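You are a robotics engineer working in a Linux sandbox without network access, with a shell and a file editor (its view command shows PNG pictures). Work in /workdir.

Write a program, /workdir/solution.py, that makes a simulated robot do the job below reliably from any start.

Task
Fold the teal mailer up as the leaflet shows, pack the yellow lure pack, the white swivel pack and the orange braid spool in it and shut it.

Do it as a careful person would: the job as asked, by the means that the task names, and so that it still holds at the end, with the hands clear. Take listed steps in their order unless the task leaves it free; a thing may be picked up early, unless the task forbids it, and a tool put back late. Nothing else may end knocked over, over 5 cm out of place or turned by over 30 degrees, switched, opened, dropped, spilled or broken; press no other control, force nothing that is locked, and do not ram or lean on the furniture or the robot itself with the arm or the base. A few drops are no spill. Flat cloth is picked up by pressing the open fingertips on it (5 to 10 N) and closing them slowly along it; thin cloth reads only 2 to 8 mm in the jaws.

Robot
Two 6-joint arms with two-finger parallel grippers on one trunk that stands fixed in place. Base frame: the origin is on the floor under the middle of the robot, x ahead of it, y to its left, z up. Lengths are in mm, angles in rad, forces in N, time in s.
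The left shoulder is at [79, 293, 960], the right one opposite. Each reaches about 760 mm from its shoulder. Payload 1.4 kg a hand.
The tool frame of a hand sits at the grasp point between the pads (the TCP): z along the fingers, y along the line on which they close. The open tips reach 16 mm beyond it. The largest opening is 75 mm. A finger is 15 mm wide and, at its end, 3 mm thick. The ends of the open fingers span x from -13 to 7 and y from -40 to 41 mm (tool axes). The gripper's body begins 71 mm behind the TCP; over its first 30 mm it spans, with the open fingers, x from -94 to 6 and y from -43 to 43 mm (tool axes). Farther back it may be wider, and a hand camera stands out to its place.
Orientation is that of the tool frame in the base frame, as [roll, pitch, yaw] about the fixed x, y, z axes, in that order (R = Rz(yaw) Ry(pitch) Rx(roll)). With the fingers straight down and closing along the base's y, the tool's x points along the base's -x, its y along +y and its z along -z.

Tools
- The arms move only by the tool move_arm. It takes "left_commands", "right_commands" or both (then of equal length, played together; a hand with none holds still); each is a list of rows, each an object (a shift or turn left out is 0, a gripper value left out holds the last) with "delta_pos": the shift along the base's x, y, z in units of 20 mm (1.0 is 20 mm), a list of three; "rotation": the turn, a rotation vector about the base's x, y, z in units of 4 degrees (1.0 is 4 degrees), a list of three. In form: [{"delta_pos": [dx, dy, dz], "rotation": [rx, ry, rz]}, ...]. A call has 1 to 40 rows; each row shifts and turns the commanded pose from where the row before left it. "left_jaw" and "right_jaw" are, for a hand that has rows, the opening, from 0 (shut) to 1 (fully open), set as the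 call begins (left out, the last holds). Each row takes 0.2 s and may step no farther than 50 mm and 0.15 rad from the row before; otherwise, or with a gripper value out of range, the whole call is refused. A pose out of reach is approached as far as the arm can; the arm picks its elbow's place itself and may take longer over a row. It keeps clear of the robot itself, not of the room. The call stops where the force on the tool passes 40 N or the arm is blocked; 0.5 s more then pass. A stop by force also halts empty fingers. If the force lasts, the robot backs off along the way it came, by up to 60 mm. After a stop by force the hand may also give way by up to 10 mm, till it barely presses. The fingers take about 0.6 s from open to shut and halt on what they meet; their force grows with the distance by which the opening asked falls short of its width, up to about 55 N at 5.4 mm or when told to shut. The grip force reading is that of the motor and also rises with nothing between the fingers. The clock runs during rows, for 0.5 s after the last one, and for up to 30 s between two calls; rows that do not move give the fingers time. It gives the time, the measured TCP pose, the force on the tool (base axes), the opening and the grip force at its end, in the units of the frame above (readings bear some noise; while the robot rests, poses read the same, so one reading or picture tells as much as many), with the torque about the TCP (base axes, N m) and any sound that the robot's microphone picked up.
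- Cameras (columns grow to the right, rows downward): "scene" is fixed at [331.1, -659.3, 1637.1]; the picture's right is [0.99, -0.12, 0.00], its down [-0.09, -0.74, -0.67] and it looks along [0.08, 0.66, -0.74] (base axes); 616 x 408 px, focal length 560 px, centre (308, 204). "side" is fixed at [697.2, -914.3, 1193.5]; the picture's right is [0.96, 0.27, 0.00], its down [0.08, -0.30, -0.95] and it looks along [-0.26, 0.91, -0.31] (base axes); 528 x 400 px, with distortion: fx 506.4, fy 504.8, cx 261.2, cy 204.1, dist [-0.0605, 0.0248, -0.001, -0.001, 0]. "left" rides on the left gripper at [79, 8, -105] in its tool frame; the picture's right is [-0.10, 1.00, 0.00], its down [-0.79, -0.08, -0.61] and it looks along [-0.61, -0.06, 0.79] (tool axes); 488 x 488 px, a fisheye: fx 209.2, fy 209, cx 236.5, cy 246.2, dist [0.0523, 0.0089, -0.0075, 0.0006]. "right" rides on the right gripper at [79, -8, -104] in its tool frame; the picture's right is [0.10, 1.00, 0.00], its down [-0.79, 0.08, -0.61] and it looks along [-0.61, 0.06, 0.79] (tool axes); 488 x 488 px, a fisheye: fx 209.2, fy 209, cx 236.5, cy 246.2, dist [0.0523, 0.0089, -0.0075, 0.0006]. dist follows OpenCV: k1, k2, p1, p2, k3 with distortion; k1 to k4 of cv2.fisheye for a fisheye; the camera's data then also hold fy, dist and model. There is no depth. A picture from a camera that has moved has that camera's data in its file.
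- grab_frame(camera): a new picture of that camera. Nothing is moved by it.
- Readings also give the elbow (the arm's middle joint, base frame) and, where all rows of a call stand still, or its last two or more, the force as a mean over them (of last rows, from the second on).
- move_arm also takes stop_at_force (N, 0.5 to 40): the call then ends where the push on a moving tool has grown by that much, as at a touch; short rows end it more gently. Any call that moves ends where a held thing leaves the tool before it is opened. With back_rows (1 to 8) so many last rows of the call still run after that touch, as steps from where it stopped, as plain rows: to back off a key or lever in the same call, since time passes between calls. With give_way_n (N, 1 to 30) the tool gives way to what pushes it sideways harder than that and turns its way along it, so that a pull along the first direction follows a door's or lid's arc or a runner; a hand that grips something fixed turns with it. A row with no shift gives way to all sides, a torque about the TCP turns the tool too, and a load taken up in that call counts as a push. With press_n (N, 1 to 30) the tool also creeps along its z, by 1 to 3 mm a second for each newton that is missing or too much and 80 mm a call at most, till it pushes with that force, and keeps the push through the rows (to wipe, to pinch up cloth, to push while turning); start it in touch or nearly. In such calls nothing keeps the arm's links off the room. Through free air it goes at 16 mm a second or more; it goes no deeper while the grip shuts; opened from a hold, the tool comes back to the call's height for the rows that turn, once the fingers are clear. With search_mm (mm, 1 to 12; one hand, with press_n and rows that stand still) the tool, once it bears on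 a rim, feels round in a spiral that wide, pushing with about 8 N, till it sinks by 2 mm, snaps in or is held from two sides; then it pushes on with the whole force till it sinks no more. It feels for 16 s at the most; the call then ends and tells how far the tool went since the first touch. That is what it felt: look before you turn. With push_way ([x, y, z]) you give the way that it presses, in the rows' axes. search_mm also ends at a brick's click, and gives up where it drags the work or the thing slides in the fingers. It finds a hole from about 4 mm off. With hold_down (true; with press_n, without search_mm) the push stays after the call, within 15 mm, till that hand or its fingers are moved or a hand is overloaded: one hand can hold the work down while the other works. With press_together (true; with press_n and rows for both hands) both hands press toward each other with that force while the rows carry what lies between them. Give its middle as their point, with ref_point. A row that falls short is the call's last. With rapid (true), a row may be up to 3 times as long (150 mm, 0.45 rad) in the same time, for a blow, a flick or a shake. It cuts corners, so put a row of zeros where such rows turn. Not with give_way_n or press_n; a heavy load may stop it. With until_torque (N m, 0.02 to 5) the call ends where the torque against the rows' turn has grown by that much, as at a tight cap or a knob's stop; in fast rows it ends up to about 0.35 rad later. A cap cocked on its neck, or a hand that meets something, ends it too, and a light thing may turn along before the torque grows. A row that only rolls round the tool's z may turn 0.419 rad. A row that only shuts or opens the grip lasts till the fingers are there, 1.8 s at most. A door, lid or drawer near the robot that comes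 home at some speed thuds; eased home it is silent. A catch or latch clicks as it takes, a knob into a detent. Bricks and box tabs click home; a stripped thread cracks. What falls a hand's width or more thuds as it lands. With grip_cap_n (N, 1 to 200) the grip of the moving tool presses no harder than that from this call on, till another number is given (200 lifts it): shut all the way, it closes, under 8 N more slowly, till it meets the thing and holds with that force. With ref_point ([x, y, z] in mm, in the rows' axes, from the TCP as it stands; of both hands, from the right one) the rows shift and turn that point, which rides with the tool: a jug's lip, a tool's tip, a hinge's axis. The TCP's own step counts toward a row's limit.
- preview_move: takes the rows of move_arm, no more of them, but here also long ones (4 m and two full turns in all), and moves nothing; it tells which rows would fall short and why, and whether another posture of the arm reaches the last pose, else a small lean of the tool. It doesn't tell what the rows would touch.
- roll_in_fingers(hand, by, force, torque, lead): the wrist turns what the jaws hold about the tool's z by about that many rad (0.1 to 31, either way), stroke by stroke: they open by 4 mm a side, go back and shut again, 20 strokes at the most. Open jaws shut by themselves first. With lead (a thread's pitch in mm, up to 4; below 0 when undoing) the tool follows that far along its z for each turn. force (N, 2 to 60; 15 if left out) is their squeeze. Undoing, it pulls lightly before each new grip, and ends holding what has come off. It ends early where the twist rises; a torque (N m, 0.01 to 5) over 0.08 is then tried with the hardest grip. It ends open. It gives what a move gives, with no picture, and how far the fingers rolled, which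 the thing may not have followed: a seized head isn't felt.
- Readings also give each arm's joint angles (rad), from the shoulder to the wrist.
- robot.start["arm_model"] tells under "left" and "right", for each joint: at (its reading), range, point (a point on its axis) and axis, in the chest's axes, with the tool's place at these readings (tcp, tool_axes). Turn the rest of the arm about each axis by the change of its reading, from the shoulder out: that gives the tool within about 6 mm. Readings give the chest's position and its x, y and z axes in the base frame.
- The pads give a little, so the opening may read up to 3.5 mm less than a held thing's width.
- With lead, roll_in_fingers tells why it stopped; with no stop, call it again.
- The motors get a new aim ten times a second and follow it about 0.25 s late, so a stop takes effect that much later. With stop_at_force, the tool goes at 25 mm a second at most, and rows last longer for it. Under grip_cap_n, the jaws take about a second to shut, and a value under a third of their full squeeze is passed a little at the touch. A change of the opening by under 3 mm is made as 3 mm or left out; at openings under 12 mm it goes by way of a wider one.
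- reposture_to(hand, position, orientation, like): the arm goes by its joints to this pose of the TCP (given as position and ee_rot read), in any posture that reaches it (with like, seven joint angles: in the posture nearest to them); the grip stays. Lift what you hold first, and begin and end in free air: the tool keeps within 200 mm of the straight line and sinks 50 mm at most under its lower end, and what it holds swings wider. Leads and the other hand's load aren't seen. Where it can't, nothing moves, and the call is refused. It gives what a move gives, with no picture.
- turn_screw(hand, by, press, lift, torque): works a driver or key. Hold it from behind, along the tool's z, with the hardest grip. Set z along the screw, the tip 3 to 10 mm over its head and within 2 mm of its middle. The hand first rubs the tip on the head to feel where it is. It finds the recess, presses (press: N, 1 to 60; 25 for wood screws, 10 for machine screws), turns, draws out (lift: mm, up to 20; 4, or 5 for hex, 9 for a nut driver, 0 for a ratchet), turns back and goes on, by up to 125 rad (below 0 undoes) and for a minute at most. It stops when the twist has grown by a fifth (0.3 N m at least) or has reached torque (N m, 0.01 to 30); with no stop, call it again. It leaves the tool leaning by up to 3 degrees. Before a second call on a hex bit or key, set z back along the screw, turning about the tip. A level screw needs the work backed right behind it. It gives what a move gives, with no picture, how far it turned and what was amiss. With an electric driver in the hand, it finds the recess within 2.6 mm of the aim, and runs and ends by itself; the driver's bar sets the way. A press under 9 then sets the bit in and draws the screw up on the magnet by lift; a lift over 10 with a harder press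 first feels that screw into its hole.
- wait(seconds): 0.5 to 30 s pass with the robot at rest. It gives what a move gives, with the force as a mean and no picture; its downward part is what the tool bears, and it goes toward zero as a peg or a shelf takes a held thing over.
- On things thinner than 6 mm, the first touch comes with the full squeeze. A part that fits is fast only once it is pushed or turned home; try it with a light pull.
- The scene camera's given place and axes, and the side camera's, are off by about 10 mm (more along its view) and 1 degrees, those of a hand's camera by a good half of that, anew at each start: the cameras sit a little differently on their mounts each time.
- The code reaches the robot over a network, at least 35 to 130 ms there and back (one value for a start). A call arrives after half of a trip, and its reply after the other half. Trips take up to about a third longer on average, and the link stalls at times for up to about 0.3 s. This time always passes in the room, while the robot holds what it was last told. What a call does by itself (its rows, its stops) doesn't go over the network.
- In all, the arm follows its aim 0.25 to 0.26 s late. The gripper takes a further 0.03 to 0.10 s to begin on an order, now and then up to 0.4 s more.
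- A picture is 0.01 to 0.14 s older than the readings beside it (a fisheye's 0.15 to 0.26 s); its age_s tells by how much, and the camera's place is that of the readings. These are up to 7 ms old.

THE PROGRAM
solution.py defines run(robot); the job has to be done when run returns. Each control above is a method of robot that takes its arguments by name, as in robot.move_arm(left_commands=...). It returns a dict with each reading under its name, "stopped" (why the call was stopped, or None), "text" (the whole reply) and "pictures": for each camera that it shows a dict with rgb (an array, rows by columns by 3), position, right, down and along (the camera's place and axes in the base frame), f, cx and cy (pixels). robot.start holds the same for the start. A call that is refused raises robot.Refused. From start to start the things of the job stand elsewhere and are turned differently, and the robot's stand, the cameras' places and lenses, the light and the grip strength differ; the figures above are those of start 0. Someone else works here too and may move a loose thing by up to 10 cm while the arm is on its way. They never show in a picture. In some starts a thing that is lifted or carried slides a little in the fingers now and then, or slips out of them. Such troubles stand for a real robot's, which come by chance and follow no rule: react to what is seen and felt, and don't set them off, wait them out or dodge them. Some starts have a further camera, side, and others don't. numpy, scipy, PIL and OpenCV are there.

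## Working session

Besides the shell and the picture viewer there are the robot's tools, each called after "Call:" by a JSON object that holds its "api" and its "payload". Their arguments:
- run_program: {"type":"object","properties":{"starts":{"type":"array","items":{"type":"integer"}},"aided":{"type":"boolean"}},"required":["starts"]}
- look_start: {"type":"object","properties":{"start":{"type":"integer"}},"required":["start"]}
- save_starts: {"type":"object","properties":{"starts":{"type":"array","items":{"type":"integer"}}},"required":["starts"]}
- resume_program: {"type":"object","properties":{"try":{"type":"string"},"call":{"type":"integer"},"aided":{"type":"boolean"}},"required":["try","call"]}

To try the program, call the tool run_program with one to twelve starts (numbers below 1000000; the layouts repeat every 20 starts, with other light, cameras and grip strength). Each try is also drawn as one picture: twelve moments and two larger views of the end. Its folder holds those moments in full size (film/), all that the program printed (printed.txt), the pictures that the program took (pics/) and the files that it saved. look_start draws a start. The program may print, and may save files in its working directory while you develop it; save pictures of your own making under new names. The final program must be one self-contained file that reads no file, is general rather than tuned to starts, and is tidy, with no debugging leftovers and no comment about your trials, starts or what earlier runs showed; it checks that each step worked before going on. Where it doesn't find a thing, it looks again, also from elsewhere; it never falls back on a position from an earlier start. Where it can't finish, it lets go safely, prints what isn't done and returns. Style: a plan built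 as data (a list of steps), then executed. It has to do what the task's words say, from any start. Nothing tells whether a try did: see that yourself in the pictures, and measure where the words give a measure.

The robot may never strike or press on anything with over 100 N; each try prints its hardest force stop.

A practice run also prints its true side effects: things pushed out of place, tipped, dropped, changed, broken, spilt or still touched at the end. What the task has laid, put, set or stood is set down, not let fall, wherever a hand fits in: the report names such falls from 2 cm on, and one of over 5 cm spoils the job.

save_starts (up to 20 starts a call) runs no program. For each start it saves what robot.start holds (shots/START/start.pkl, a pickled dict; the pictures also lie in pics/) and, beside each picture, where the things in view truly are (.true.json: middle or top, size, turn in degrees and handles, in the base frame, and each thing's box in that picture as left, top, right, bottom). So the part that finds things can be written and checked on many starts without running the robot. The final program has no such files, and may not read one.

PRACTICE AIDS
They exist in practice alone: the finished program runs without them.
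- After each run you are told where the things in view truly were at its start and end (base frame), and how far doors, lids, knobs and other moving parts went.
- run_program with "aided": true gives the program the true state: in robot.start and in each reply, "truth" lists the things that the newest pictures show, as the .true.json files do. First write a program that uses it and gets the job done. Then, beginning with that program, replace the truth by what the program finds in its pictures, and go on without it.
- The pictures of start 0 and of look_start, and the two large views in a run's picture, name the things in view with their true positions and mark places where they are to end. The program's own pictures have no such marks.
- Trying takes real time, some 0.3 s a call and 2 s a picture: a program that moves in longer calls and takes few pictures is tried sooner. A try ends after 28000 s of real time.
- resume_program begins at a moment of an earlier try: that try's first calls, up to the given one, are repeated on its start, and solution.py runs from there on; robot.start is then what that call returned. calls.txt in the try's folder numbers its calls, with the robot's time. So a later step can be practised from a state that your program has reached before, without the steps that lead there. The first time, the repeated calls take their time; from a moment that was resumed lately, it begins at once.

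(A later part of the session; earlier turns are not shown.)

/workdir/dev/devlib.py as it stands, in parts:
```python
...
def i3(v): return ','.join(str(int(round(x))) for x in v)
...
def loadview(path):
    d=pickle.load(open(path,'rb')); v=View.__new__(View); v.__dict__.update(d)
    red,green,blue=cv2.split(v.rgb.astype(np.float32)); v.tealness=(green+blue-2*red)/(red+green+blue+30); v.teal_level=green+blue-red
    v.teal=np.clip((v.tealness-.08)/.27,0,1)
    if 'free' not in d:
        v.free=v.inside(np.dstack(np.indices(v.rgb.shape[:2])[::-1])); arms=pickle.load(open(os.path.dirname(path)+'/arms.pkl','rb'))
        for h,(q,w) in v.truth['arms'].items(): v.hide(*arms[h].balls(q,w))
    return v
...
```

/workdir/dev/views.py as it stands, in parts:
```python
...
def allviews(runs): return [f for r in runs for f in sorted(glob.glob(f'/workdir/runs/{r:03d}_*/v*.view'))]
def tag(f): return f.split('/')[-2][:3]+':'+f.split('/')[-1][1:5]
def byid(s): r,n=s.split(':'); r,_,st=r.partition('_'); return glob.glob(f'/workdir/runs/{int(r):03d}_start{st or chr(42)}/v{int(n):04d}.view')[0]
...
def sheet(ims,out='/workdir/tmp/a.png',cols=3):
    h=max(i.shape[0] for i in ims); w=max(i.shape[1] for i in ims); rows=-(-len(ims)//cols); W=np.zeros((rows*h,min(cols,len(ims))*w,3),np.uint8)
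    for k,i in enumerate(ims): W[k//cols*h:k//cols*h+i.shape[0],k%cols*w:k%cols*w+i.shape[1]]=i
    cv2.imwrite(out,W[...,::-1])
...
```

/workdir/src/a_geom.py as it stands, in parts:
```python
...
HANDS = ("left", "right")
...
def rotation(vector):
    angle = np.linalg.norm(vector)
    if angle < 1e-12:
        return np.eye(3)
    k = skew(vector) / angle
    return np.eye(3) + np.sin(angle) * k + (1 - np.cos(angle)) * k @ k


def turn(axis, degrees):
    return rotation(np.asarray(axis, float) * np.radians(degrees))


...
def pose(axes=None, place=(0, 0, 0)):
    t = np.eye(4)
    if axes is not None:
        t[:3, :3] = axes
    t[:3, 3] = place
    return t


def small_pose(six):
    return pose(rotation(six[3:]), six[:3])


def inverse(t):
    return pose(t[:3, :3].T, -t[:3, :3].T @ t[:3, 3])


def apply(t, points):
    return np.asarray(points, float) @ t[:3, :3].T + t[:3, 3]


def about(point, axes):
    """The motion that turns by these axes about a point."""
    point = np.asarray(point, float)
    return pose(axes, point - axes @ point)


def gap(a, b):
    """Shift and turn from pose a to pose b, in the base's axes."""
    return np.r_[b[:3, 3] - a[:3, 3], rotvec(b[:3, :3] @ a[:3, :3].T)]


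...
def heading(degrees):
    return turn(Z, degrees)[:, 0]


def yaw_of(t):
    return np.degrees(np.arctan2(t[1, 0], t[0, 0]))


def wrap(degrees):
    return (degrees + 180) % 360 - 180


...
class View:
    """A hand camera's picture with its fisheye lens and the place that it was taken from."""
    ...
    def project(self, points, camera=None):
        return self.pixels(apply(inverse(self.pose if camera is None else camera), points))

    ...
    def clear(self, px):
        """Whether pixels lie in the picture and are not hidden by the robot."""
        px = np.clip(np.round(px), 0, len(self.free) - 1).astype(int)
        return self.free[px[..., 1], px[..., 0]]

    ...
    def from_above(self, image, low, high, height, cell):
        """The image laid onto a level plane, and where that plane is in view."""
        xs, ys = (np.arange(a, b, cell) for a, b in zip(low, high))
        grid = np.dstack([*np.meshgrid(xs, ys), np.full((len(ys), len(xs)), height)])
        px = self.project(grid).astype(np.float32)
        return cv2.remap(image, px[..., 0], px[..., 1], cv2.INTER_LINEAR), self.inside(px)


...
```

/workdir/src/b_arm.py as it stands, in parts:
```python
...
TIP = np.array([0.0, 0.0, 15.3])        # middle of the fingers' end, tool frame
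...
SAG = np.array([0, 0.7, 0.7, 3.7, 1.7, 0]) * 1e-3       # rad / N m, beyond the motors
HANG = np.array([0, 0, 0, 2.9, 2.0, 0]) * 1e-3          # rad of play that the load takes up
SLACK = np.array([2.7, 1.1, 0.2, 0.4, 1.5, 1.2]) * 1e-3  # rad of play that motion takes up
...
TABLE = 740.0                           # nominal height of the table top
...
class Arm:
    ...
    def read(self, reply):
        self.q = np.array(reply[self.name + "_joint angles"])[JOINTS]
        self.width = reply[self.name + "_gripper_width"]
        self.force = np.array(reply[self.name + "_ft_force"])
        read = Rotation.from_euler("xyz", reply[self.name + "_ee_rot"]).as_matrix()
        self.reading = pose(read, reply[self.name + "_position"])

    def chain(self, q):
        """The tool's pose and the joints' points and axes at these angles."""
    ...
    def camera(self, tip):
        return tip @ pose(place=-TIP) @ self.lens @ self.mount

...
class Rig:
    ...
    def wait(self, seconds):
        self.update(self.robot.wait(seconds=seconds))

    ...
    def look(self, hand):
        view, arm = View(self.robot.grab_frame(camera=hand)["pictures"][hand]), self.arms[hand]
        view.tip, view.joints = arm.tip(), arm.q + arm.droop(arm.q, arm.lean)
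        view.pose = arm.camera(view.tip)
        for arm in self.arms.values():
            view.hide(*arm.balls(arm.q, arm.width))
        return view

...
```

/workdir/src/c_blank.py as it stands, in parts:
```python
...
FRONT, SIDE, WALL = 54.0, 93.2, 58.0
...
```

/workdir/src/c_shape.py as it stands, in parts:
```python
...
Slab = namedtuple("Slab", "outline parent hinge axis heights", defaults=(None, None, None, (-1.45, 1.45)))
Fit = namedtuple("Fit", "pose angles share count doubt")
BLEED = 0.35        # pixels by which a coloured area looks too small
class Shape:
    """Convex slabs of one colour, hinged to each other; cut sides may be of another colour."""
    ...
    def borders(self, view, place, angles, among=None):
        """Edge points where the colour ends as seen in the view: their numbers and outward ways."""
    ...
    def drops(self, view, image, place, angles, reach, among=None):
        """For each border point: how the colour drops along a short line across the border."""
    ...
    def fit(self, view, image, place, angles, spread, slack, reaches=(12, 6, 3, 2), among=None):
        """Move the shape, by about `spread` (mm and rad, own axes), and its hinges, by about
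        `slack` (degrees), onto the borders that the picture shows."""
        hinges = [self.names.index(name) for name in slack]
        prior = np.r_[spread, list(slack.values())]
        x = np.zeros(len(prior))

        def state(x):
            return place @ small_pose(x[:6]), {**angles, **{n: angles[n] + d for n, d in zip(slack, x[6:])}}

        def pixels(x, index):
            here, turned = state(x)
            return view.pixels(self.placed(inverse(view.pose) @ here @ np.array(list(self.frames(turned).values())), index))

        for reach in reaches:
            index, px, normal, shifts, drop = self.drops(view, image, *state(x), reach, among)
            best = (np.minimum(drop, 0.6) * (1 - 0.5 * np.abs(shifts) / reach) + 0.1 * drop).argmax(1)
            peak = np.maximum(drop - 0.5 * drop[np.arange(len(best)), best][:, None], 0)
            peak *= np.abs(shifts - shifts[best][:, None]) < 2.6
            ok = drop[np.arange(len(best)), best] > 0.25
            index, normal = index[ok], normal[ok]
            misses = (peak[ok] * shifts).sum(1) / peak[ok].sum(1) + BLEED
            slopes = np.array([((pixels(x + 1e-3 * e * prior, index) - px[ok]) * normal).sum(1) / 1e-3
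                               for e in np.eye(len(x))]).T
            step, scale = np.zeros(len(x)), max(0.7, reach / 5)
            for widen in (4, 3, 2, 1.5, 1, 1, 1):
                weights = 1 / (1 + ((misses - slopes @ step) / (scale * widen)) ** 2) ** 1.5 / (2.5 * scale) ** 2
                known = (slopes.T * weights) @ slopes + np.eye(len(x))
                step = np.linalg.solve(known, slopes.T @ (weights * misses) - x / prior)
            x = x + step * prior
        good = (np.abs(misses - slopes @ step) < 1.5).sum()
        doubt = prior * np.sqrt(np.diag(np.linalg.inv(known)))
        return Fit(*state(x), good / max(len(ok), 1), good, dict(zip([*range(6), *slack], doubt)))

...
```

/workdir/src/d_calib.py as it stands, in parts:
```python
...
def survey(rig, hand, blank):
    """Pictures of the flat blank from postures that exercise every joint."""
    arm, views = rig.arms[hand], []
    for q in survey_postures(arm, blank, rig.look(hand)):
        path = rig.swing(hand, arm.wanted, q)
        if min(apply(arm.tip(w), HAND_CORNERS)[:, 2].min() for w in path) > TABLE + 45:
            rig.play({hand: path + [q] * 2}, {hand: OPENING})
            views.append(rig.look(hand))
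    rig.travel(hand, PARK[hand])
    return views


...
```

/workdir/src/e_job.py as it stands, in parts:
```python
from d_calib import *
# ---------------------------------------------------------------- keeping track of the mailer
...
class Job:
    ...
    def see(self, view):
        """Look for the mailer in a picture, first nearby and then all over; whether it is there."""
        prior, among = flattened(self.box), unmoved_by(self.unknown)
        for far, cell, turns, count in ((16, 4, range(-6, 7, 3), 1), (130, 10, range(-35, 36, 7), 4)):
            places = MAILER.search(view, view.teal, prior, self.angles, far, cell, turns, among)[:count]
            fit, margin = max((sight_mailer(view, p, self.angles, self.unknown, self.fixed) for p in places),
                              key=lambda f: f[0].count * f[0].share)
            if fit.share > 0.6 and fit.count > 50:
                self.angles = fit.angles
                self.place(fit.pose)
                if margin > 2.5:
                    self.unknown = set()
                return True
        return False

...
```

```bash
cd /workdir; cat > tmp/cal2.py <<'E'
import sys; sys.path.insert(0,'/workdir/dev')
from devlib import *
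import b_arm
np.set_printoptions(precision=2,suppress=True,linewidth=200)
def load(st,run=63):
    d=f'/workdir/runs/{run:03d}_start{st}/'; return pickle.load(open(d+'survey.pkl','rb')),pickle.load(open(d+'arms.pkl','rb')),{h:loadview(d+h+'.view') for h in HANDS}
EXTRA={'sag':(6,np.array([0,.4,.5,2,2,2])*1e-3),'hang':(6,np.array([0,0,0,1.5,1.5,1.5])*1e-3),'slack':(6,np.full(6,1.5e-3)),'gain':(6,np.full(6,.004)),
       'sin':(12,np.full(12,.003)),'sin2':(12,np.full(12,.002)),'shift':(15,np.full(15,.7)),'tilt':(15,np.full(15,.003))}
def tipof(arm,o,P):
    q=o['q']; load=o['load']
    a=q+(SAG+P.get('sag',0))*load+(HANG+P.get('hang',0))*np.tanh(load/.1)-(SLACK+P.get('slack',0))*o['lean']+arm.offsets+P.get('gain',0)*(q-arm.home)
    if 'sin' in P: a=a+P['sin'][:6]*np.sin(q)+P['sin'][6:]*np.cos(q)
    if 'sin2' in P: a=a+P['sin2'][:6]*np.sin(2*q)+P['sin2'][6:]*np.cos(2*q)
    if 'shift' in P or 'tilt' in P:
        T=np.eye(4)
        for j in range(6):
            if j: T=T@pose(place=P.get('shift',np.zeros(15))[3*j-3:3*j])@about(arm.points[j],rotation(P.get('tilt',np.zeros(15))[3*j-3:3*j]))
            T=T@about(arm.points[j],rotation(arm.axes[j]*(a[j]-arm.home[j])))
        return arm.stand@T@arm.tool@pose(place=TIP)
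    return arm.stand@arm.chain(a)[0]@pose(place=TIP)
def fit(D,arms,V,h,extras,use):
    arm=arms[h]; obs=[o for o in D[h] if o['cam'] is not None]
    for o in obs: o['load']=arm.load(o['q'])
    frame=D['true'].copy(); spread=np.r_[ARM_SPREAD,*[EXTRA[e][1] for e in extras]].copy(); spread[12:14]=10; spread[17]=.02
    def res(z,obs):
        x=z*spread; arm.offsets,arm.mount=x[:6],small_pose(x[6:12]); arm.stand=pose(place=x[12:15])@about(arm.points[0],rotation(x[15:18])); P={}; k=18
        for e in extras: P[e]=x[k:k+EXTRA[e][0]]; k+=EXTRA[e][0]
        back=inverse(arm.camera(np.eye(4))); res.P=P
        return np.array([gap(tipof(arm,o,P),frame@o['cam']@back) for o in obs])
    tr=[o for i,o in enumerate(obs) if use(o)]; w=np.ones(len(tr))
    def f(z): return np.r_[z,(res(z,tr)/POSE_NOISE*w[:,None]).ravel(),(V[h].project(TIP_MARKS,arm.camera(np.eye(4)))-D[h+'tips']).ravel()/.3]
    z=np.zeros(len(spread))
    for _ in range(4):
        now=f(z); J=np.array([(f(z+1e-4*e)-now)/1e-4 for e in np.eye(len(z))]); z=z-np.linalg.lstsq(J.T,now,rcond=None)[0]
        w=1/np.sqrt(1+((res(z,tr)/POSE_NOISE)**2).mean(1)/6)
    r=res(z,obs); return r,np.array([use(o) for o in obs]),z*spread,res.P
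if __name__=='__main__':
    data={st:load(st) for st in (5,3,12,17)}
    for extras in ([],['sag'],['hang'],['slack'],['gain'],['sin'],['sin2'],['shift'],['tilt'],['sag','hang','slack']):
        out=[]
        for st in data:
            for h in HANDS:
                r,tr,x,P=fit(*data[st],h,extras,lambda o:True); out.append(np.sqrt((r[:,:3]**2).sum(1).mean()))
        print(extras,np.array(out))
E
python tmp/cal2.py
```

```text
[] [1.45 2.42 1.04 1.13 1.46 1.17 1.43 1.49]
['sag'] [1.43 2.44 1.02 1.12 1.44 1.16 1.41 1.45]
['hang'] [1.43 2.42 1.03 1.13 1.45 1.16 1.44 1.5 ]
['slack'] [1.32 2.36 1.04 1.09 1.32 1.11 1.35 1.36]
['gain'] [1.43 2.48 1.   1.13 1.42 1.16 1.42 1.45]
['sin'] [1.43 2.41 0.97 1.13 1.4  1.16 1.37 1.45]
['sin2'] [1.43 2.32 0.94 1.13 1.39 1.16 1.32 1.43]
['shift'] [1.41 2.44 0.98 1.1  1.42 1.15 1.37 1.42]
['tilt'] [1.43 2.41 1.01 1.06 1.41 1.14 1.38 1.47]
['sag', 'hang', 'slack'] [1.31 2.38 1.03 1.08 1.29 1.1  1.34 1.34]
```

```bash
cd /workdir; cat > tmp/cal3.py <<'E'
import sys; sys.path.insert(0,'/workdir/tmp')
from cal2 import *
import json
for st,h in ((5,'right'),(17,'left')):
    D,arms,V=load(st); r,tr,x,P=fit(D,arms,V,h,[],lambda o:True); arm=arms[h]
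    obs=[o for o in D[h] if o['cam'] is not None]; prev={o['n']:p['q'] for o,p in zip(D[h][1:],D[h])}
    for o,e in zip(obs,r):
        if o['n'] not in prev: continue
        mv=gap(arm.tip(prev[o['n']]),arm.tip(o['q']))
        print(o['n'],int(o['extra']),e[:3],np.degrees(e[3:]),'mv',i3(mv[:3]),i3(np.degrees(o['q']-prev[o['n']])))
E
python tmp/cal3.py; ls runs/063_start5/pics | head -4; cat runs/063_start5/pics/$(ls runs/063_start5/pics | grep json | sed -n 9p)
```

```text
72 0 [-0.45 -0.06 -0.28] [0.07 0.08 0.27] mv 55,8,-10 3,-1,-6,-3,19,35
74 0 [-1.68  0.94 -0.24] [0.11 0.   0.29] mv -74,235,17 42,3,-9,-28,51,-42
76 0 [ 2.72 -2.43 -0.61] [ 0.14 -0.14 -0.38] mv 58,-43,-6 -16,3,-7,4,-38,-41
78 0 [0.22 0.36 0.44] [-0.09  0.13 -0.06] mv -126,-83,-35 18,-13,30,6,28,-27
80 0 [ 0.61 -1.02 -0.73] [-0.02  0.01 -0.09] mv 39,-9,-6 3,7,0,-3,20,-30
82 0 [2.39 4.25 7.7 ] [ 1.57 -0.64 -0.11] mv 70,118,38 -5,18,-47,11,-16,-14
84 0 [-1.19 -1.07 -0.86] [-0.06 -0.2  -0.11] mv 67,-184,-8 -40,-6,10,12,-69,18
86 0 [-0.57  1.24  0.5 ] [-0.09 -0.05 -0.03] mv 8,-31,0 0,-14,23,-10,8,-36
88 0 [-1.15  1.05 -0.42] [-0.19  0.05  0.12] mv -19,14,25 -2,-11,19,-18,-12,8
92 0 [-0.18  1.    1.31] [ 0.1  -0.16  0.21] mv -131,-5,-19 -6,-2,8,7,-22,73
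94 0 [-0.91  0.38  0.4 ] [0.02 0.02 0.1 ] mv 55,20,22 -2,7,-9,3,7,76
98 0 [-0.18 -0.27 -0.35] [ 0.07 -0.01 -0.03] mv -64,30,-34 16,6,-8,11,24,-22
102 1 [ 0.79 -0.17 -0.25] [ 0.05 -0.15 -0.18] mv 132,-113,-11 -43,15,-36,45,-52,24
104 1 [ 0.72  1.02 -0.2 ] [ 0.1  -0.08  0.07] mv -100,-35,13 -6,9,-8,39,-11,28
106 1 [-3.45 -0.75 -0.32] [-0.   -0.    0.19] mv -32,295,20 36,13,-38,-20,13,-9
108 1 [-0.59 -2.14 -0.48] [ 0.22  0.03 -0.02] mv 101,-41,1 -4,2,-6,2,25,10
110 1 [ 0.68 -0.78  0.22] [-0.08 -0.03 -0.06] mv 72,-68,11 -15,-11,23,-13,-13,36
112 1 [0.2  0.53 0.44] [-0.24 -0.    0.14] mv -168,-38,-51 12,-14,28,13,8,39
114 1 [-0.01  0.11 -0.44] [-0.13  0.02 -0.06] mv -1,2,0 11,3,-5,5,27,-3
116 1 [0.67 0.16 0.69] [ 0.1   0.02 -0.13] mv 17,20,15 -2,4,-11,-7,-18,-116
118 1 [0.49 0.13 0.66] [-0.09  0.09 -0.14] mv -31,-35,-16 4,3,-1,12,4,-20
120 1 [ 1.5  -0.89 -0.75] [ 0.08  0.06 -0.32] mv 112,-56,50 -19,-12,8,-11,-14,-23
122 1 [ 0.21 -0.65 -0.47] [ 0.05  0.06 -0.12] mv 0,126,-29 15,5,11,-33,17,-41
128 1 [ 1.06 -0.08  0.83] [ 0.01  0.01 -0.05] mv -163,-47,-7 8,-14,2,50,0,-24
8 0 [ 0.82 -0.08  0.16] [-0.06 -0.01 -0.05] mv -39,-14,4 -3,4,-1,13,-10,14
10 0 [ 0.29 -0.55  0.43] [ 0.13  0.16 -0.03] mv -54,28,-18 -7,-4,17,-9,-14,-57
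12 0 [-1.   -0.29 -0.57] [0.16 0.26 0.02] mv 88,-27,-25 6,-15,32,-68,6,25
14 0 [0.64 0.38 0.8 ] [ 0.09 -0.16  0.15] mv -71,25,39 3,-20,7,21,3,-65
16 0 [-0.31  0.59 -0.25] [-0.12  0.19  0.18] mv 105,-12,-19 2,15,-8,-15,-6,-44
18 0 [ 1.36 -0.05 -0.  ] [-0.01 -0.15  0.01] mv -8,-6,13 -1,17,-39,55,-6,-20
20 0 [-0.61 -2.63 -0.23] [-0.18 -0.11 -0.53] mv -72,-142,-24 27,17,-29,22,19,41
22 0 [-1.27  0.05  0.34] [-0.18 -0.07 -0.13] mv 73,-71,41 16,6,-20,-1,33,-26
24 0 [ 0.24  0.45 -0.75] [0.19 0.27 0.07] mv -153,73,-6 19,-23,63,-14,31,23
26 0 [0.16 1.01 0.9 ] [0.16 0.12 0.01] mv 30,-114,-2 1,6,-21,-14,1,56
28 0 [0.83 0.23 0.42] [-0.03 -0.07 -0.04] mv -33,72,-14 -7,3,-5,22,-14,8
30 0 [-0.5   0.8  -0.07] [-0.01  0.1  -0.03] mv 36,-61,-3 8,-17,41,-70,23,3
32 0 [ 0.06 -0.34 -0.27] [-0.06 -0.06 -0.11] mv -15,178,27 -21,-14,1,43,-6,56
34 0 [-1.3   0.52 -0.68] [ 0.13  0.07 -0.35] mv 95,-117,-33 -1,10,-4,-29,-10,30
36 0 [ 0.74 -1.07  0.38] [ 0.03 -0.61 -0.04] mv -33,-15,24 0,1,-14,27,-12,10
38 1 [ 1.17 -0.17  0.98] [-0.15 -0.08  0.32] mv -85,-7,-21 3,3,-3,5,-24,-91
40 1 [0.42 0.12 0.42] [0.08 0.06 0.1 ] mv 21,109,8 -20,-12,17,-7,-7,4
42 1 [-0.74 -0.53  0.41] [-0.09  0.19  0.21] mv 71,103,16 -11,-6,7,-14,5,-43
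44 1 [-0.11  0.2   0.13] [-0.11  0.17  0.06] mv 65,-74,9 15,12,-15,1,14,-35
46 1 [-0.    0.06 -0.57] [-0.07 -0.1   0.27] mv -176,-95,-70 8,6,2,21,-35,1
48 1 [-0.49 -0.99 -0.56] [ 0.09 -0.03  0.31] mv 9,56,4 -6,0,0,11,3,-30
50 1 [-0.13  0.09  0.39] [-0.06  0.08  0.03] mv 129,-7,-7 -11,6,-7,-19,-10,-4
52 1 [-0.07 -0.06  0.35] [ 0.04 -0.07 -0.09] mv -96,100,20 -19,-12,19,1,-10,52
54 1 [ 0.09 -0.04  0.29] [-0.14  0.07 -0.26] mv -39,10,37 -4,10,-15,32,17,95
56 1 [-2.89 -3.06 -0.4 ] [ 0.02 -0.07 -0.4 ] mv 111,-201,18 38,5,-29,-15,26,7
58 1 [-0.03  0.14  0.58] [-0.12 -0.04  0.2 ] mv 26,-46,-42 14,14,-13,-7,20,-60
60 1 [-0.42  0.22 -0.93] [ 0.05 -0.19  0.14] mv -95,-9,36 11,-10,10,22,-9,-99
62 1 [ 0.58 -0.06  0.47] [ 0.23 -0.07 -0.06] mv -6,168,-5 -51,-36,66,-58,-46,158
64 1 [-0.95 -0.04 -1.2 ] [ 0.01 -0.19 -0.18] mv 83,44,-25 -2,7,-4,-6,17,38
66 1 [-0.47 -0.68 -0.56] [ 0.15 -0.04 -0.  ] mv -97,-153,23 31,-10,8,-3,12,14
68 1 [ 1.47  2.74 -1.11] [-0.14  0.08  0.23] mv 179,164,-25 -41,37,-40,17,-40,-18
000_left.json
000_left.png
000_right.json
000_right.png
{"position": [462.3, 54.6, 992.3], "right": [0.7624, -0.647, -0.0119], "down": [-0.6122, -0.7271, 0.3107], "along": [-0.2098, -0.2296, -0.9504], "f": 209.2, "cx": 236.5, "cy": 246.2, "fy": 209.0, "dist": [0.0523, 0.0089, -0.0075, 0.0006], "model": "fisheye", "age_s": 0.225}
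```

```bash
cd /workdir; python - <<'E'
s=open('src/b_arm.py').read()
s=s.replace('''        view, arm = View(self.robot.grab_frame(camera=hand)["pictures"][hand]), self.arms[hand]
''','''        """A picture from a hand, once the arm has come to rest."""
        self.wait(0.7)
        view, arm = View(self.robot.grab_frame(camera=hand)["pictures"][hand]), self.arms[hand]
''')
open('src/b_arm.py','w').write(s)
s=open('src/d_calib.py').read()
s=s.replace("path + [q] * 2","path")
open('src/d_calib.py','w').write(s)
E
cd dev; python - <<'E'
from views import *
ims=[]
for st in range(20):
    d=pickle.load(open(f'/workdir/shots/{st}/start.pkl','rb'))['pictures']; import json
    best=None
    for cam in ('right','left'):
        t=json.load(open(glob.glob(f'/workdir/shots/{st}/pics/*{cam}.true.json')[0]))
        if st==0 and cam=='right': print(str(t)[:1500])
        break
    break
E
K=0,0,488,400 C=3 python views.py 52:534 52:550 52:568 52:572 52:585 52:595 52:616 52:631 52:654
```

```text
{'time_s': 0.0, 'things': [{'name': 'teal mailer', 'centre': [350.0, 191.0, 741.0], 'size': [186.0, 108.0, 3.0], 'yaw': -94.0, 'tilt': 0, 'foot_top_z': [740.0, 743.0], 'box': [456, 206, 490, 254]}, {'name': 'yellow lure pack', 'centre': [512.0, -195.0, 762.0], 'size': [105.0, 36.0, 20.0], 'yaw': -100.0, 'tilt': 0, 'foot_top_z': [752.0, 772.0], 'box': [346, 261, 389, 288]}, {'name': 'teal mailer inside', 'top': [353.0, 191.0, 743.0], 'size': [142.0, 81.0], 'yaw': -94.0}, {'name': 'white swivel pack', 'centre': [372.0, -181.0, 761.0], 'size': [56.0, 40.0, 18.0], 'yaw': -100.0, 'tilt': 0, 'foot_top_z': [752.0, 770.0], 'box': [387, 209, 419, 239]}, {'name': 'orange braid spool', 'centre': [448.0, -164.0, 761.0], 'size': [54.0, 54.0, 18.0], 'yaw': -100.0, 'tilt': 0, 'foot_top_z': [752.0, 770.0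], 'box': [379, 242, 404, 266]}, {'name': 'teal mailer back wall', 'centre': [432.0, 185.0, 741.0], 'moves': 'turns', 'axis': [-0.07, -1.0, 0.0], 'pivot': [403.0, 187.0, 741.0], 'now': -0.0, 'shut_open': [90.0, 0.0], 'box': [445, 244, 480, 269]}, {'name': 'teal mailer front wall', 'centre': [267.0, 197.0, 741.0], 'moves': 'turns', 'axis': [0.07, 1.0, 0.0], 'pivot': [296.0, 195.0, 741.0], 'now': 0.0, 'shut_open': [90.0, 0.0], 'box': [477, 195, 489, 219]}, {'name': 'teal mailer right outer wall', 'centre': [341.0, 69.0, 741.0], 'moves': 'turns', 'axis': [-1.0, 0.07, 0.0], 'pivot': [343.0, 98.0, 741.0], 'now': -0.0, 'shut_open': [90.0, 0.0], 'box': [445, 199, 480, 244]}, {'name': 'teal mailer ri
```

View /workdir/tmp/a.png

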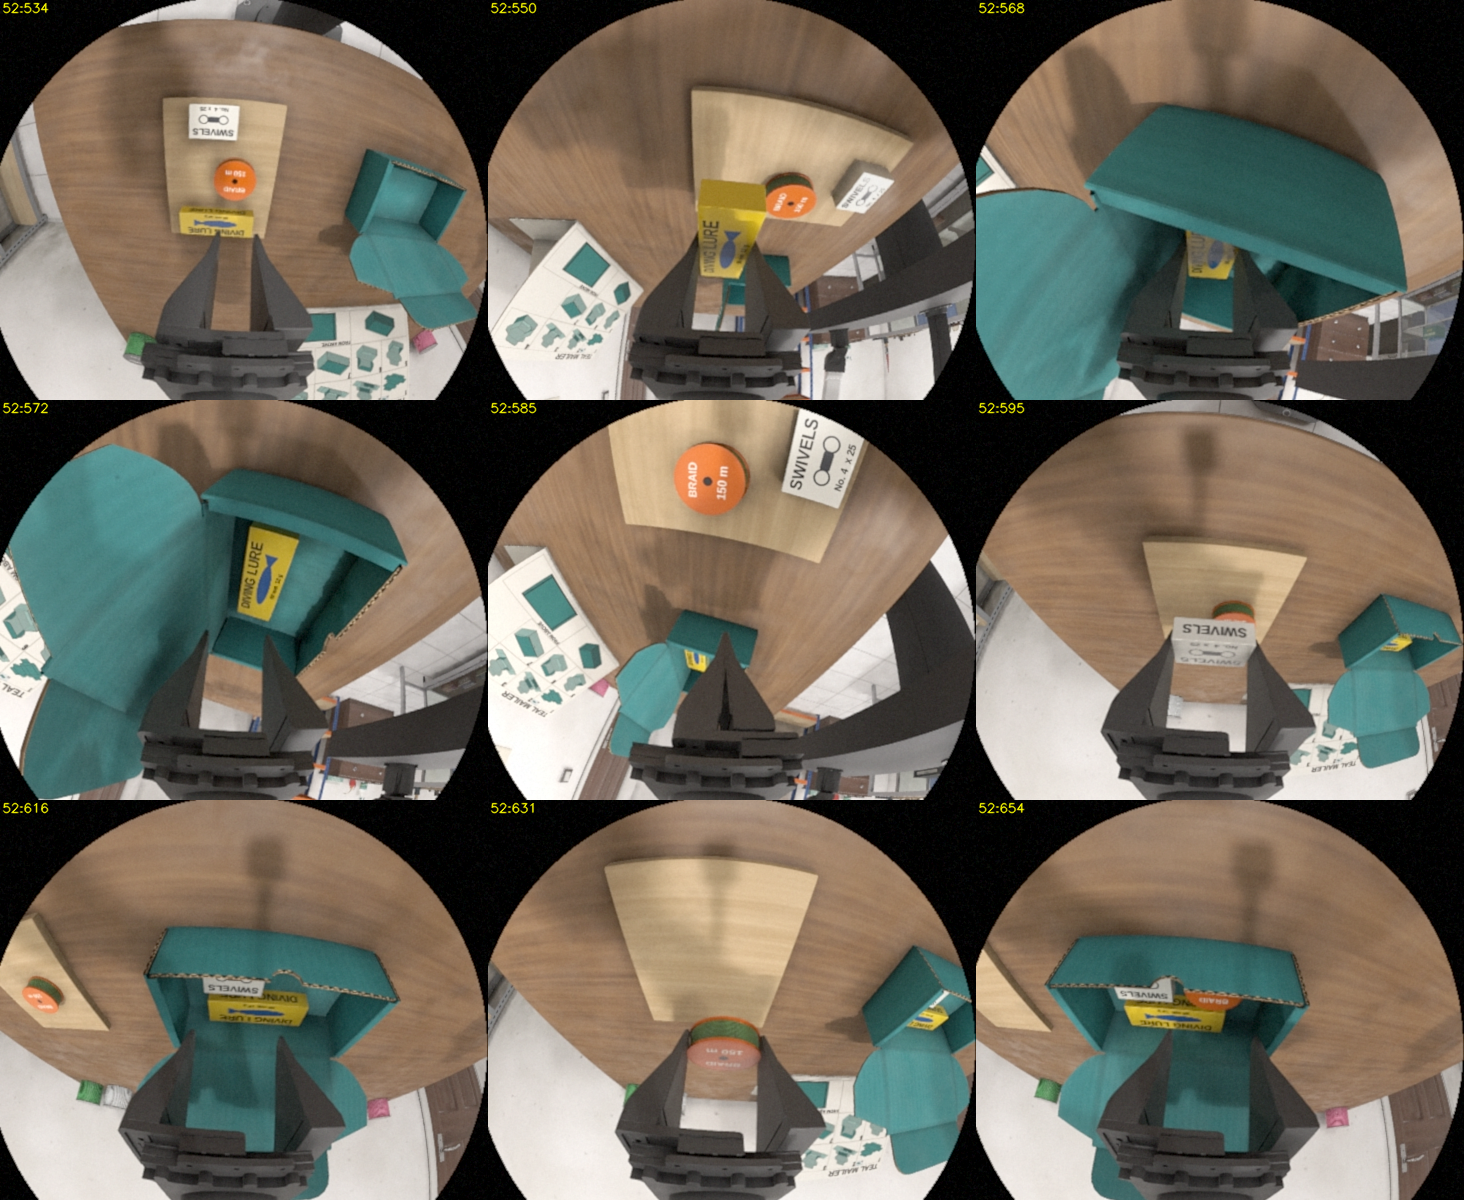

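```bash
cd /workdir/dev; python - <<'E'
from views import *
import json
rows={n:[] for n in [*ITEMS,'order board']}; ims=[]
for st in range(20):
    d=pickle.load(open(f'/workdir/shots/{st}/start.pkl','rb'))['pictures']
    for cam in HANDS:
        t=json.load(open(glob.glob(f'/workdir/shots/{st}/pics/*{cam}.true.json')[0]))['things']; rgb=d[cam]['rgb'].astype(float)
        for th in t:
            if th['name'] in rows and 'box' in th:
                l,tp,r,b=th['box']; p=rgb[max(tp,0):b,max(l,0):r].reshape(-1,3)
                if len(p)<300: continue
                R,G,B=p.T; S=R+G+B+30; n=th['name']
                k={'y':(np.minimum(R,G)-B)/S,'w':p.min(1)/(p.max(1)+10)*(p.max(1)>110),'ora':(R-G)/S,'ord':(R>150)*(G/(R+1)>.75)*(B/(R+1)<.75)*R}[n[:3] if n[0]=='o' else n[0]]
                sel=p[k>=np.percentile(k,88)]; rows[n].append(np.median(sel,0))
        if cam=='right' and st%2==0:
            b=[th['box'] for th in t if th['name']=='order board']
            if b: l,tp,r,bt=b[0]; ims.append(cv2.resize(d[cam]['rgb'][max(tp-10,0):tp+130,max(l-10,0):l+130],(280,280)))
for n,c in rows.items():
    c=np.array(c); R,G,B=c.T; S=R+G+B+30
    print(n,len(c),*[f"{k} {np.percentile(x,[3,50,97]).round(2).tolist()}" for k,x in dict(max=c.max(1),yel=(np.minimum(R,G)-B)/S,ora=(R-G)/S,wh=c.min(1)/(c.max(1)+10)).items()])
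sheet(ims,cols=5)
E
```

```text
yellow lure pack 40 max [80.11, 118.5, 167.96] yel [0.27, 0.29, 0.31] ora [0.08, 0.1, 0.13] wh [0.07, 0.12, 0.2]
white swivel pack 40 max [205.76, 235.5, 255.0] yel [-0.0, 0.01, 0.03] ora [-0.01, 0.0, 0.02] wh [0.84, 0.91, 0.96]
orange braid spool 40 max [153.28, 200.5, 249.13] yel [0.09, 0.13, 0.18] ora [0.24, 0.28, 0.32] wh [0.12, 0.23, 0.32]
order board 26 max [105.5, 204.5, 248.25] yel [0.09, 0.1, 0.12] ora [0.05, 0.06, 0.09] wh [0.47, 0.55, 0.6]
```

View /workdir/tmp/a.png

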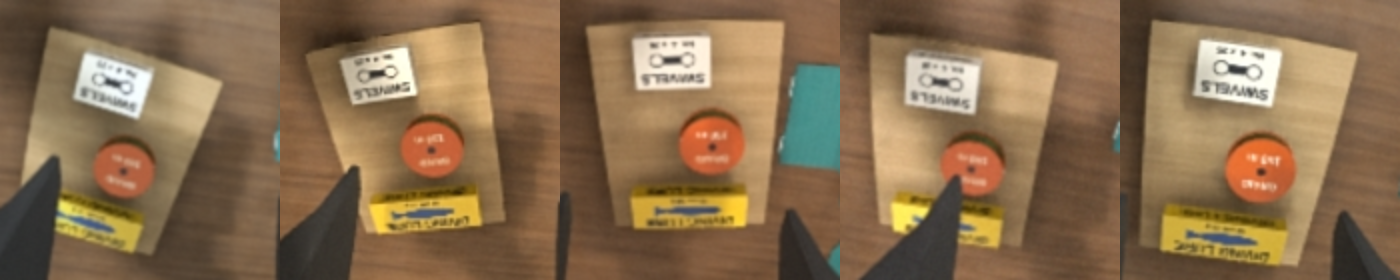

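```bash
cd /workdir/src; git -C /workdir status >/dev/null 2>&1 || true; cat > e_a_things.py <<'E'
from d_calib import *
# ---------------------------------------------------------------- the things to pack

LURE, SWIVELS, SPOOL = "yellow lure pack", "white swivel pack", "orange braid spool"
SIZES = {LURE: (105, 36, 20), SWIVELS: (56, 40, 18), SPOOL: (54, 54, 18)}
Thing = namedtuple("Thing", "pose size")
WORK_AREA = (200, -520), (630, 520)


def ramp(values, low, high):
    return np.clip((values - low) / (high - low), 0, 1)


def colour_of(name, view):
    """How much each pixel looks like the named thing, its print closed over."""
    red, green, blue = cv2.split(cv2.GaussianBlur(view.rgb.astype(np.float32), (0, 0), 0.6))
    total, least, most = red + green + blue + 30, np.minimum(red, blue), np.maximum(red, green)
    if name == LURE:
        image = ramp((np.minimum(red, green) - blue) / total, 0.12, 0.24) * (green > 0.62 * red) * (red > 0.97 * green)
    elif name == SWIVELS:
        image = ramp(least / (most + 10), 0.6, 0.8) * ramp(most, 60, 100)
    else:
        braid = ramp((green - blue) / total, 0.06, 0.12) * ramp((green - red) / total, -0.04, 0.01)
        image = np.maximum(ramp((red - green) / total, 0.12, 0.22), braid)
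    return cv2.morphologyEx(np.float32(image), cv2.MORPH_CLOSE, cv2.getStructuringElement(cv2.MORPH_ELLIPSE, (7, 7)))


def shape_of(size):
    length, width, height = np.divide(size, 2)
    outline = [(length, width), (-length, width), (-length, -width), (length, -width)]
    if length == width:
        outline = [1.005 * length * heading(a)[:2] for a in range(0, 360, 15)]
    return Shape({"body": Slab(outline, heights=(-height, height))}, cut_sides=False, spacing=4.0)


def corners_of(thing):
    return apply(thing.pose, shape_of(thing.size).points)


def sight_thing(view, name):
    """The named thing, lying flat or on its long side anywhere in the picture, or None."""
    image, cell = colour_of(name, view), 2.0
    length, width, height = SIZES[name]
    top, seen = view.from_above(image * view.free, *WORK_AREA, TABLE + 22, cell)
    count, labels, stats, _ = cv2.connectedComponentsWithStats(np.uint8((top > 0.5) & seen))
    areas = stats[:, cv2.CC_STAT_AREA] * cell**2 / (length * width)
    found = []
    for label in [i for i in range(1, count) if 0.3 < areas[i] < 3.5]:
        middle, sides, yaw = cv2.minAreaRect(cv2.findNonZero(np.uint8(labels == label)))
        yaw += 90 * (sides[0] < sides[1])
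        for size in [(length, width, height)] + [(length, height, width)] * (length != width):
            for turned in (0, 90)[:1 + (width < length < 2 * width)]:
                place = pose(turn(Z, yaw + turned), [*(WORK_AREA[0] + np.multiply(middle, cell)), TABLE + 6 + size[2] / 2])
                spread = 8, 8, 6, 0.015, 0.015, 0.25 if length != width else 0.001
                fit = shape_of(size).fit(view, image, place, {}, spread, {}, (10, 5, 3, 2))
                if fit and fit.share > 0.65 and fit.count > 18 and abs(fit.pose[2, 3] - place[2, 3]) < 25:
                    found.append((fit.share + 0.1 * (size[2] == height), Thing(fit.pose, size)))
    return max(found, key=lambda f: f[0])[1] if found else None


def sight_held(view, name, thing):
    """A thing between the fingers, which may have slid or tipped there; its x axis lies along the pads."""
    fit = shape_of(thing.size).fit(view, colour_of(name, view), thing.pose, {}, (8, 1, 4, 0.02, 0.12, 0.02), {}, (16, 8, 4, 2))
    return fit
E
sed -i 's/^from d_calib import \*/from e_a_things import */' e_job.py
python - <<'E'
s=open('c_shape.py').read()
s=s.replace('''            index, px, normal, shifts, drop = self.drops(view, image, *state(x), reach, among)
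''','''            index, px, normal, shifts, drop = self.drops(view, image, *state(x), reach, among)
            if (drop.max(1, initial=0) > 0.25).sum() < 6:
                return Fit(place, angles, 0.0, 0)
''').replace('"pose angles share count doubt"','"pose angles share count"')
s=s.replace('''        doubt = prior * np.sqrt(np.diag(np.linalg.inv(known)))
        return Fit(*state(x), good / max(len(ok), 1), good, dict(zip([*range(6), *slack], doubt)))''','''        return Fit(*state(x), good / len(ok), good)''')
s=s.replace("        hinges = [self.names.index(name) for name in slack]\n","")
open('c_shape.py','w').write(s)
s=open('e_a_things.py').read().replace("if fit and fit.share","if fit.share"); open('e_a_things.py','w').write(s)
E
cat > ../tmp/v6.py <<'E'
import sys,time; sys.path.insert(0,'/workdir/dev')
from views import *
for f in allviews(map(int,sys.argv[1:])):
    v=loadview(f); t=v.truth; out=[]
    for n in SIZES:
        m=t['all'].get(n)
        if m is None: continue
        px=v.project(m['centre']); vis=v.clear(px) and np.linalg.norm(np.subtract(m['centre'],v.pose[:3,3]))<330
        s=sight_thing(v,n)
        if s is None:
            if vis: out.append(n[:3]+' MISS')
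            continue
        e=s.pose[:3,3]-m['centre']; out.append(f"{n[:3]} {i3(e)} {wrap(2*(yaw_of(s.pose)-m['yaw']))/2 if n!=SPOOL else 0:.0f}"+(' SIDE' if s.size!=SIZES[n] else '')+('' if vis else '*'))
    if out: print(tag(f),' | '.join(out))
E
cd ..; python tmp/v6.py 52 62 | cut -c1-110 | paste - - | column -t -s$'\t'
```

```text
bash: column: command not found
```

```bash
cd /workdir; python tmp/v6.py 52 62 | cut -c1-90 | paste - - 
```

```text
052:0534 yel -1,0,-1 -0 | whi 1,1,0 -0 | ora 0,0,-1 0	052:0550 yel MISS | whi MISS | ora 0,0,0 0
052:0552 yel MISS	052:0553 yel MISS
052:0568 yel MISS | whi 44,695,8 81*	052:0572 yel 0,5,6 0
052:0573 yel -1,6,5 1	052:0583 yel 4,13,-6 -0
052:0585 whi 3,-3,3 1 | ora 2,-1,0 0	052:0595 whi MISS | ora MISS
052:0597 yel MISS | whi MISS | ora 2,-3,-2 0	052:0598 yel MISS | whi MISS | ora 4,-3,-2 0
052:0612 yel MISS | whi MISS | ora MISS	052:0616 yel -1,-2,2 -1 | whi MISS | ora 4,-5,-1 0
052:0618 yel MISS | whi MISS | ora 2,-1,0 0	052:0631 whi 140,353,-2 -22 | ora MISS
052:0633 yel -6,0,2 -1 | whi MISS | ora MISS	052:0634 yel MISS | whi MISS | ora MISS
052:0650 whi MISS | ora MISS	052:0654 yel -3,-1,5 1 | whi MISS | ora MISS
052:0657 yel MISS | whi MISS	062:0074 yel 6,6,-3 1* | whi 5,-2,-4 -0* | ora 6,3,-5 0*
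062:0083 yel 2,7,-3 1* | whi -119,408,-4 0* | ora 1,5,-4 0*	062:0095 yel 2,4,-3 1* | whi 2,-3,-5 -2* | ora 1,3,-3 0*
062:0104 yel 4,4,-3 1* | whi 9,-8,-2 -88* | ora 3,2,-3 0*	062:0113 yel 5,4,-2 1* | whi 10,-9,-2 -87* | ora 5,1,-4 0*
062:0125 yel 4,8,-2 1* | whi 10,-4,-2 -88* | ora 4,5,-4 0*	062:0134 yel 5,7,-2 1* | whi 4,-2,-4 -1* | ora 4,4,-3 0*
062:0143 yel 4,5,-2 1* | whi 4,-4,-5 -2* | ora 4,2,-3 0*	062:0153 yel 6,5,-2 1* | whi 11,-7,-2 -88* | ora 5,2,-3 0*
062:0162 yel 3,6,-3 1* | whi 2,-1,-4 -1* | ora 2,4,-4 0*	062:0164 yel 3,8,0 1* | ora 3,8,0 0
062:0184 yel 2,5,-1 1* | whi -4,-14,-4 90* | ora 2,5,-1 0*	062:0214 whi 117,-172,4 29*
062:0274 yel -4,4,7 1 SIDE* | ora 7,6,-1 0*	062:0279 whi -109,217,-3 -0*
062:0320 yel 4,4,-1 1* | whi 4,-14,1 -0* | ora 4,3,-1 0*	062:0343 ora 10,-17,1 0*
062:0354 whi 1,-9,-5 -1*	062:0356 yel -2,22,2 0*
062:0370 whi 2,-9,-5 -1*	062:0372 yel 6,22,-9 9*
062:0383 whi 3,-12,-5 -0*	062:0391 whi -7,-29,-3 -0* | ora 1,-33,-3 0*
062:0400 yel MISS | ora 8,3,-4 0	062:0434 yel MISS | ora 1,6,1 0
062:0500 whi 2,-19,-4 1*	062:0502 whi 298,-153,-3 19*
062:0520 ora 9,-24,0 0*	062:0554 whi -3,-19,-4 -0*
062:0072 yel 21,-7,-5 1* | whi 19,-8,-1 2* | ora 22,-11,-5 0*	062:0081 yel 34,-3,-4 2* | whi 28,-10,-1 5* | ora 34,-12,-5 0*
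062:0093 yel 25,-2,-4 -0* | whi 21,0,-1 -1* | ora 25,-7,-6 0*	062:0102 yel 36,-5,-4 2* | whi 32,-12,-1 3* | ora 35,-14,-5 0*
062:0111 yel 36,-5,-4 2* | whi 31,-11,-1 3* | ora 34,-15,-5 0*	062:0122 yel 17,-16,-4 -0* | whi 12,-17,-1 4* | ora 17,-23,-5 0*
062:0131 yel 33,-1,-4 2* | whi 27,-7,-1 3* | ora 33,-9,-5 0*	062:0141 yel 18,-12,-4 -0* | whi 13,-13,-1 4* | ora 18,-18,-5 0*
062:0150 yel 35,-5,-4 1* | whi 27,-11,-1 3* | ora 34,-13,-5 0*	062:0159 yel 19,-15,-4 -0* | whi 13,-16,-1 3* | ora 18,-21,-5 0*
062:0168 yel 34,-4,-3 2* | whi 29,-11,-1 4* | ora 33,-12,-5 0*	062:0170 yel 25,4,-8 2* | ora 24,3,-7 0
062:0186 yel 67,-22,-2 5* | ora 65,-26,-1 0*	062:0188 yel 21,-6,-4 1 | ora 19,-3,0 0*
062:0209 yel 25,-4,-3 -0* | whi 21,-2,1 -1* | ora 28,-10,-3 0*	062:0239 whi 2,67,6 17*
062:0300 yel 5,25,8 -0 SIDE*	062:0344 yel 29,-7,-2 1* | whi -128,187,-4 -8* | ora 31,-14,-5 0*
062:0369 yel 21,1,1 2 SIDE*	062:0371 whi -139,448,-5 -6*
062:0382 yel 20,23,0 2 SIDE*	062:0398 yel 14,32,0 1 SIDE*
062:0406 whi 219,23,3 14 SIDE*	062:0419 whi 18,4,-3 -3
062:0461 ora MISS	062:0479 yel MISS | ora 23,5,0 0*
```

```bash
cd /workdir; cat > tmp/v7.py <<'E'
import sys,time; sys.path.insert(0,'/workdir/dev')
from views import *
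def draw(v,th,im,s,col=(255,0,255)):
    if th is None: return
    sh=shape_of(th.size); idx,_=sh.borders(v,th.pose,{})
    for p in (v.project(apply(th.pose,sh.points[idx]))+.5)*s-.5: cv2.circle(im,tuple(np.round(p).astype(int)),1,col,-1)
if __name__=='__main__':
  ims=[]
  for a in sys.argv[1:]:
    a,k=a.split('/'); n=[n for n in SIZES if n[0]==k][0]; v=loadview(byid(a)); m=v.truth['all'][n]; c=np.round(v.project(m['centre'])).astype(int); s=3
    th=sight_thing(v,n); im=cv2.resize(v.rgb,None,fx=s,fy=s,interpolation=cv2.INTER_CUBIC); mp=cv2.resize(np.uint8(np.dstack([colour_of(n,v)*255]*3)),None,fx=s,fy=s); draw(v,th,im,s); draw(v,th,mp,s)
    x,y=np.clip(c-50,0,388)*s; ims+= [label(im[y:y+100*s,x:x+100*s].copy(),a),mp[y:y+100*s,x:x+100*s]]
  sheet(ims,cols=4)
E
python tmp/v7.py 62_3:104/w 52:550/w 52:657/w 52:583/y 52:572/y 52:657/y
```

```text
(no output)
```

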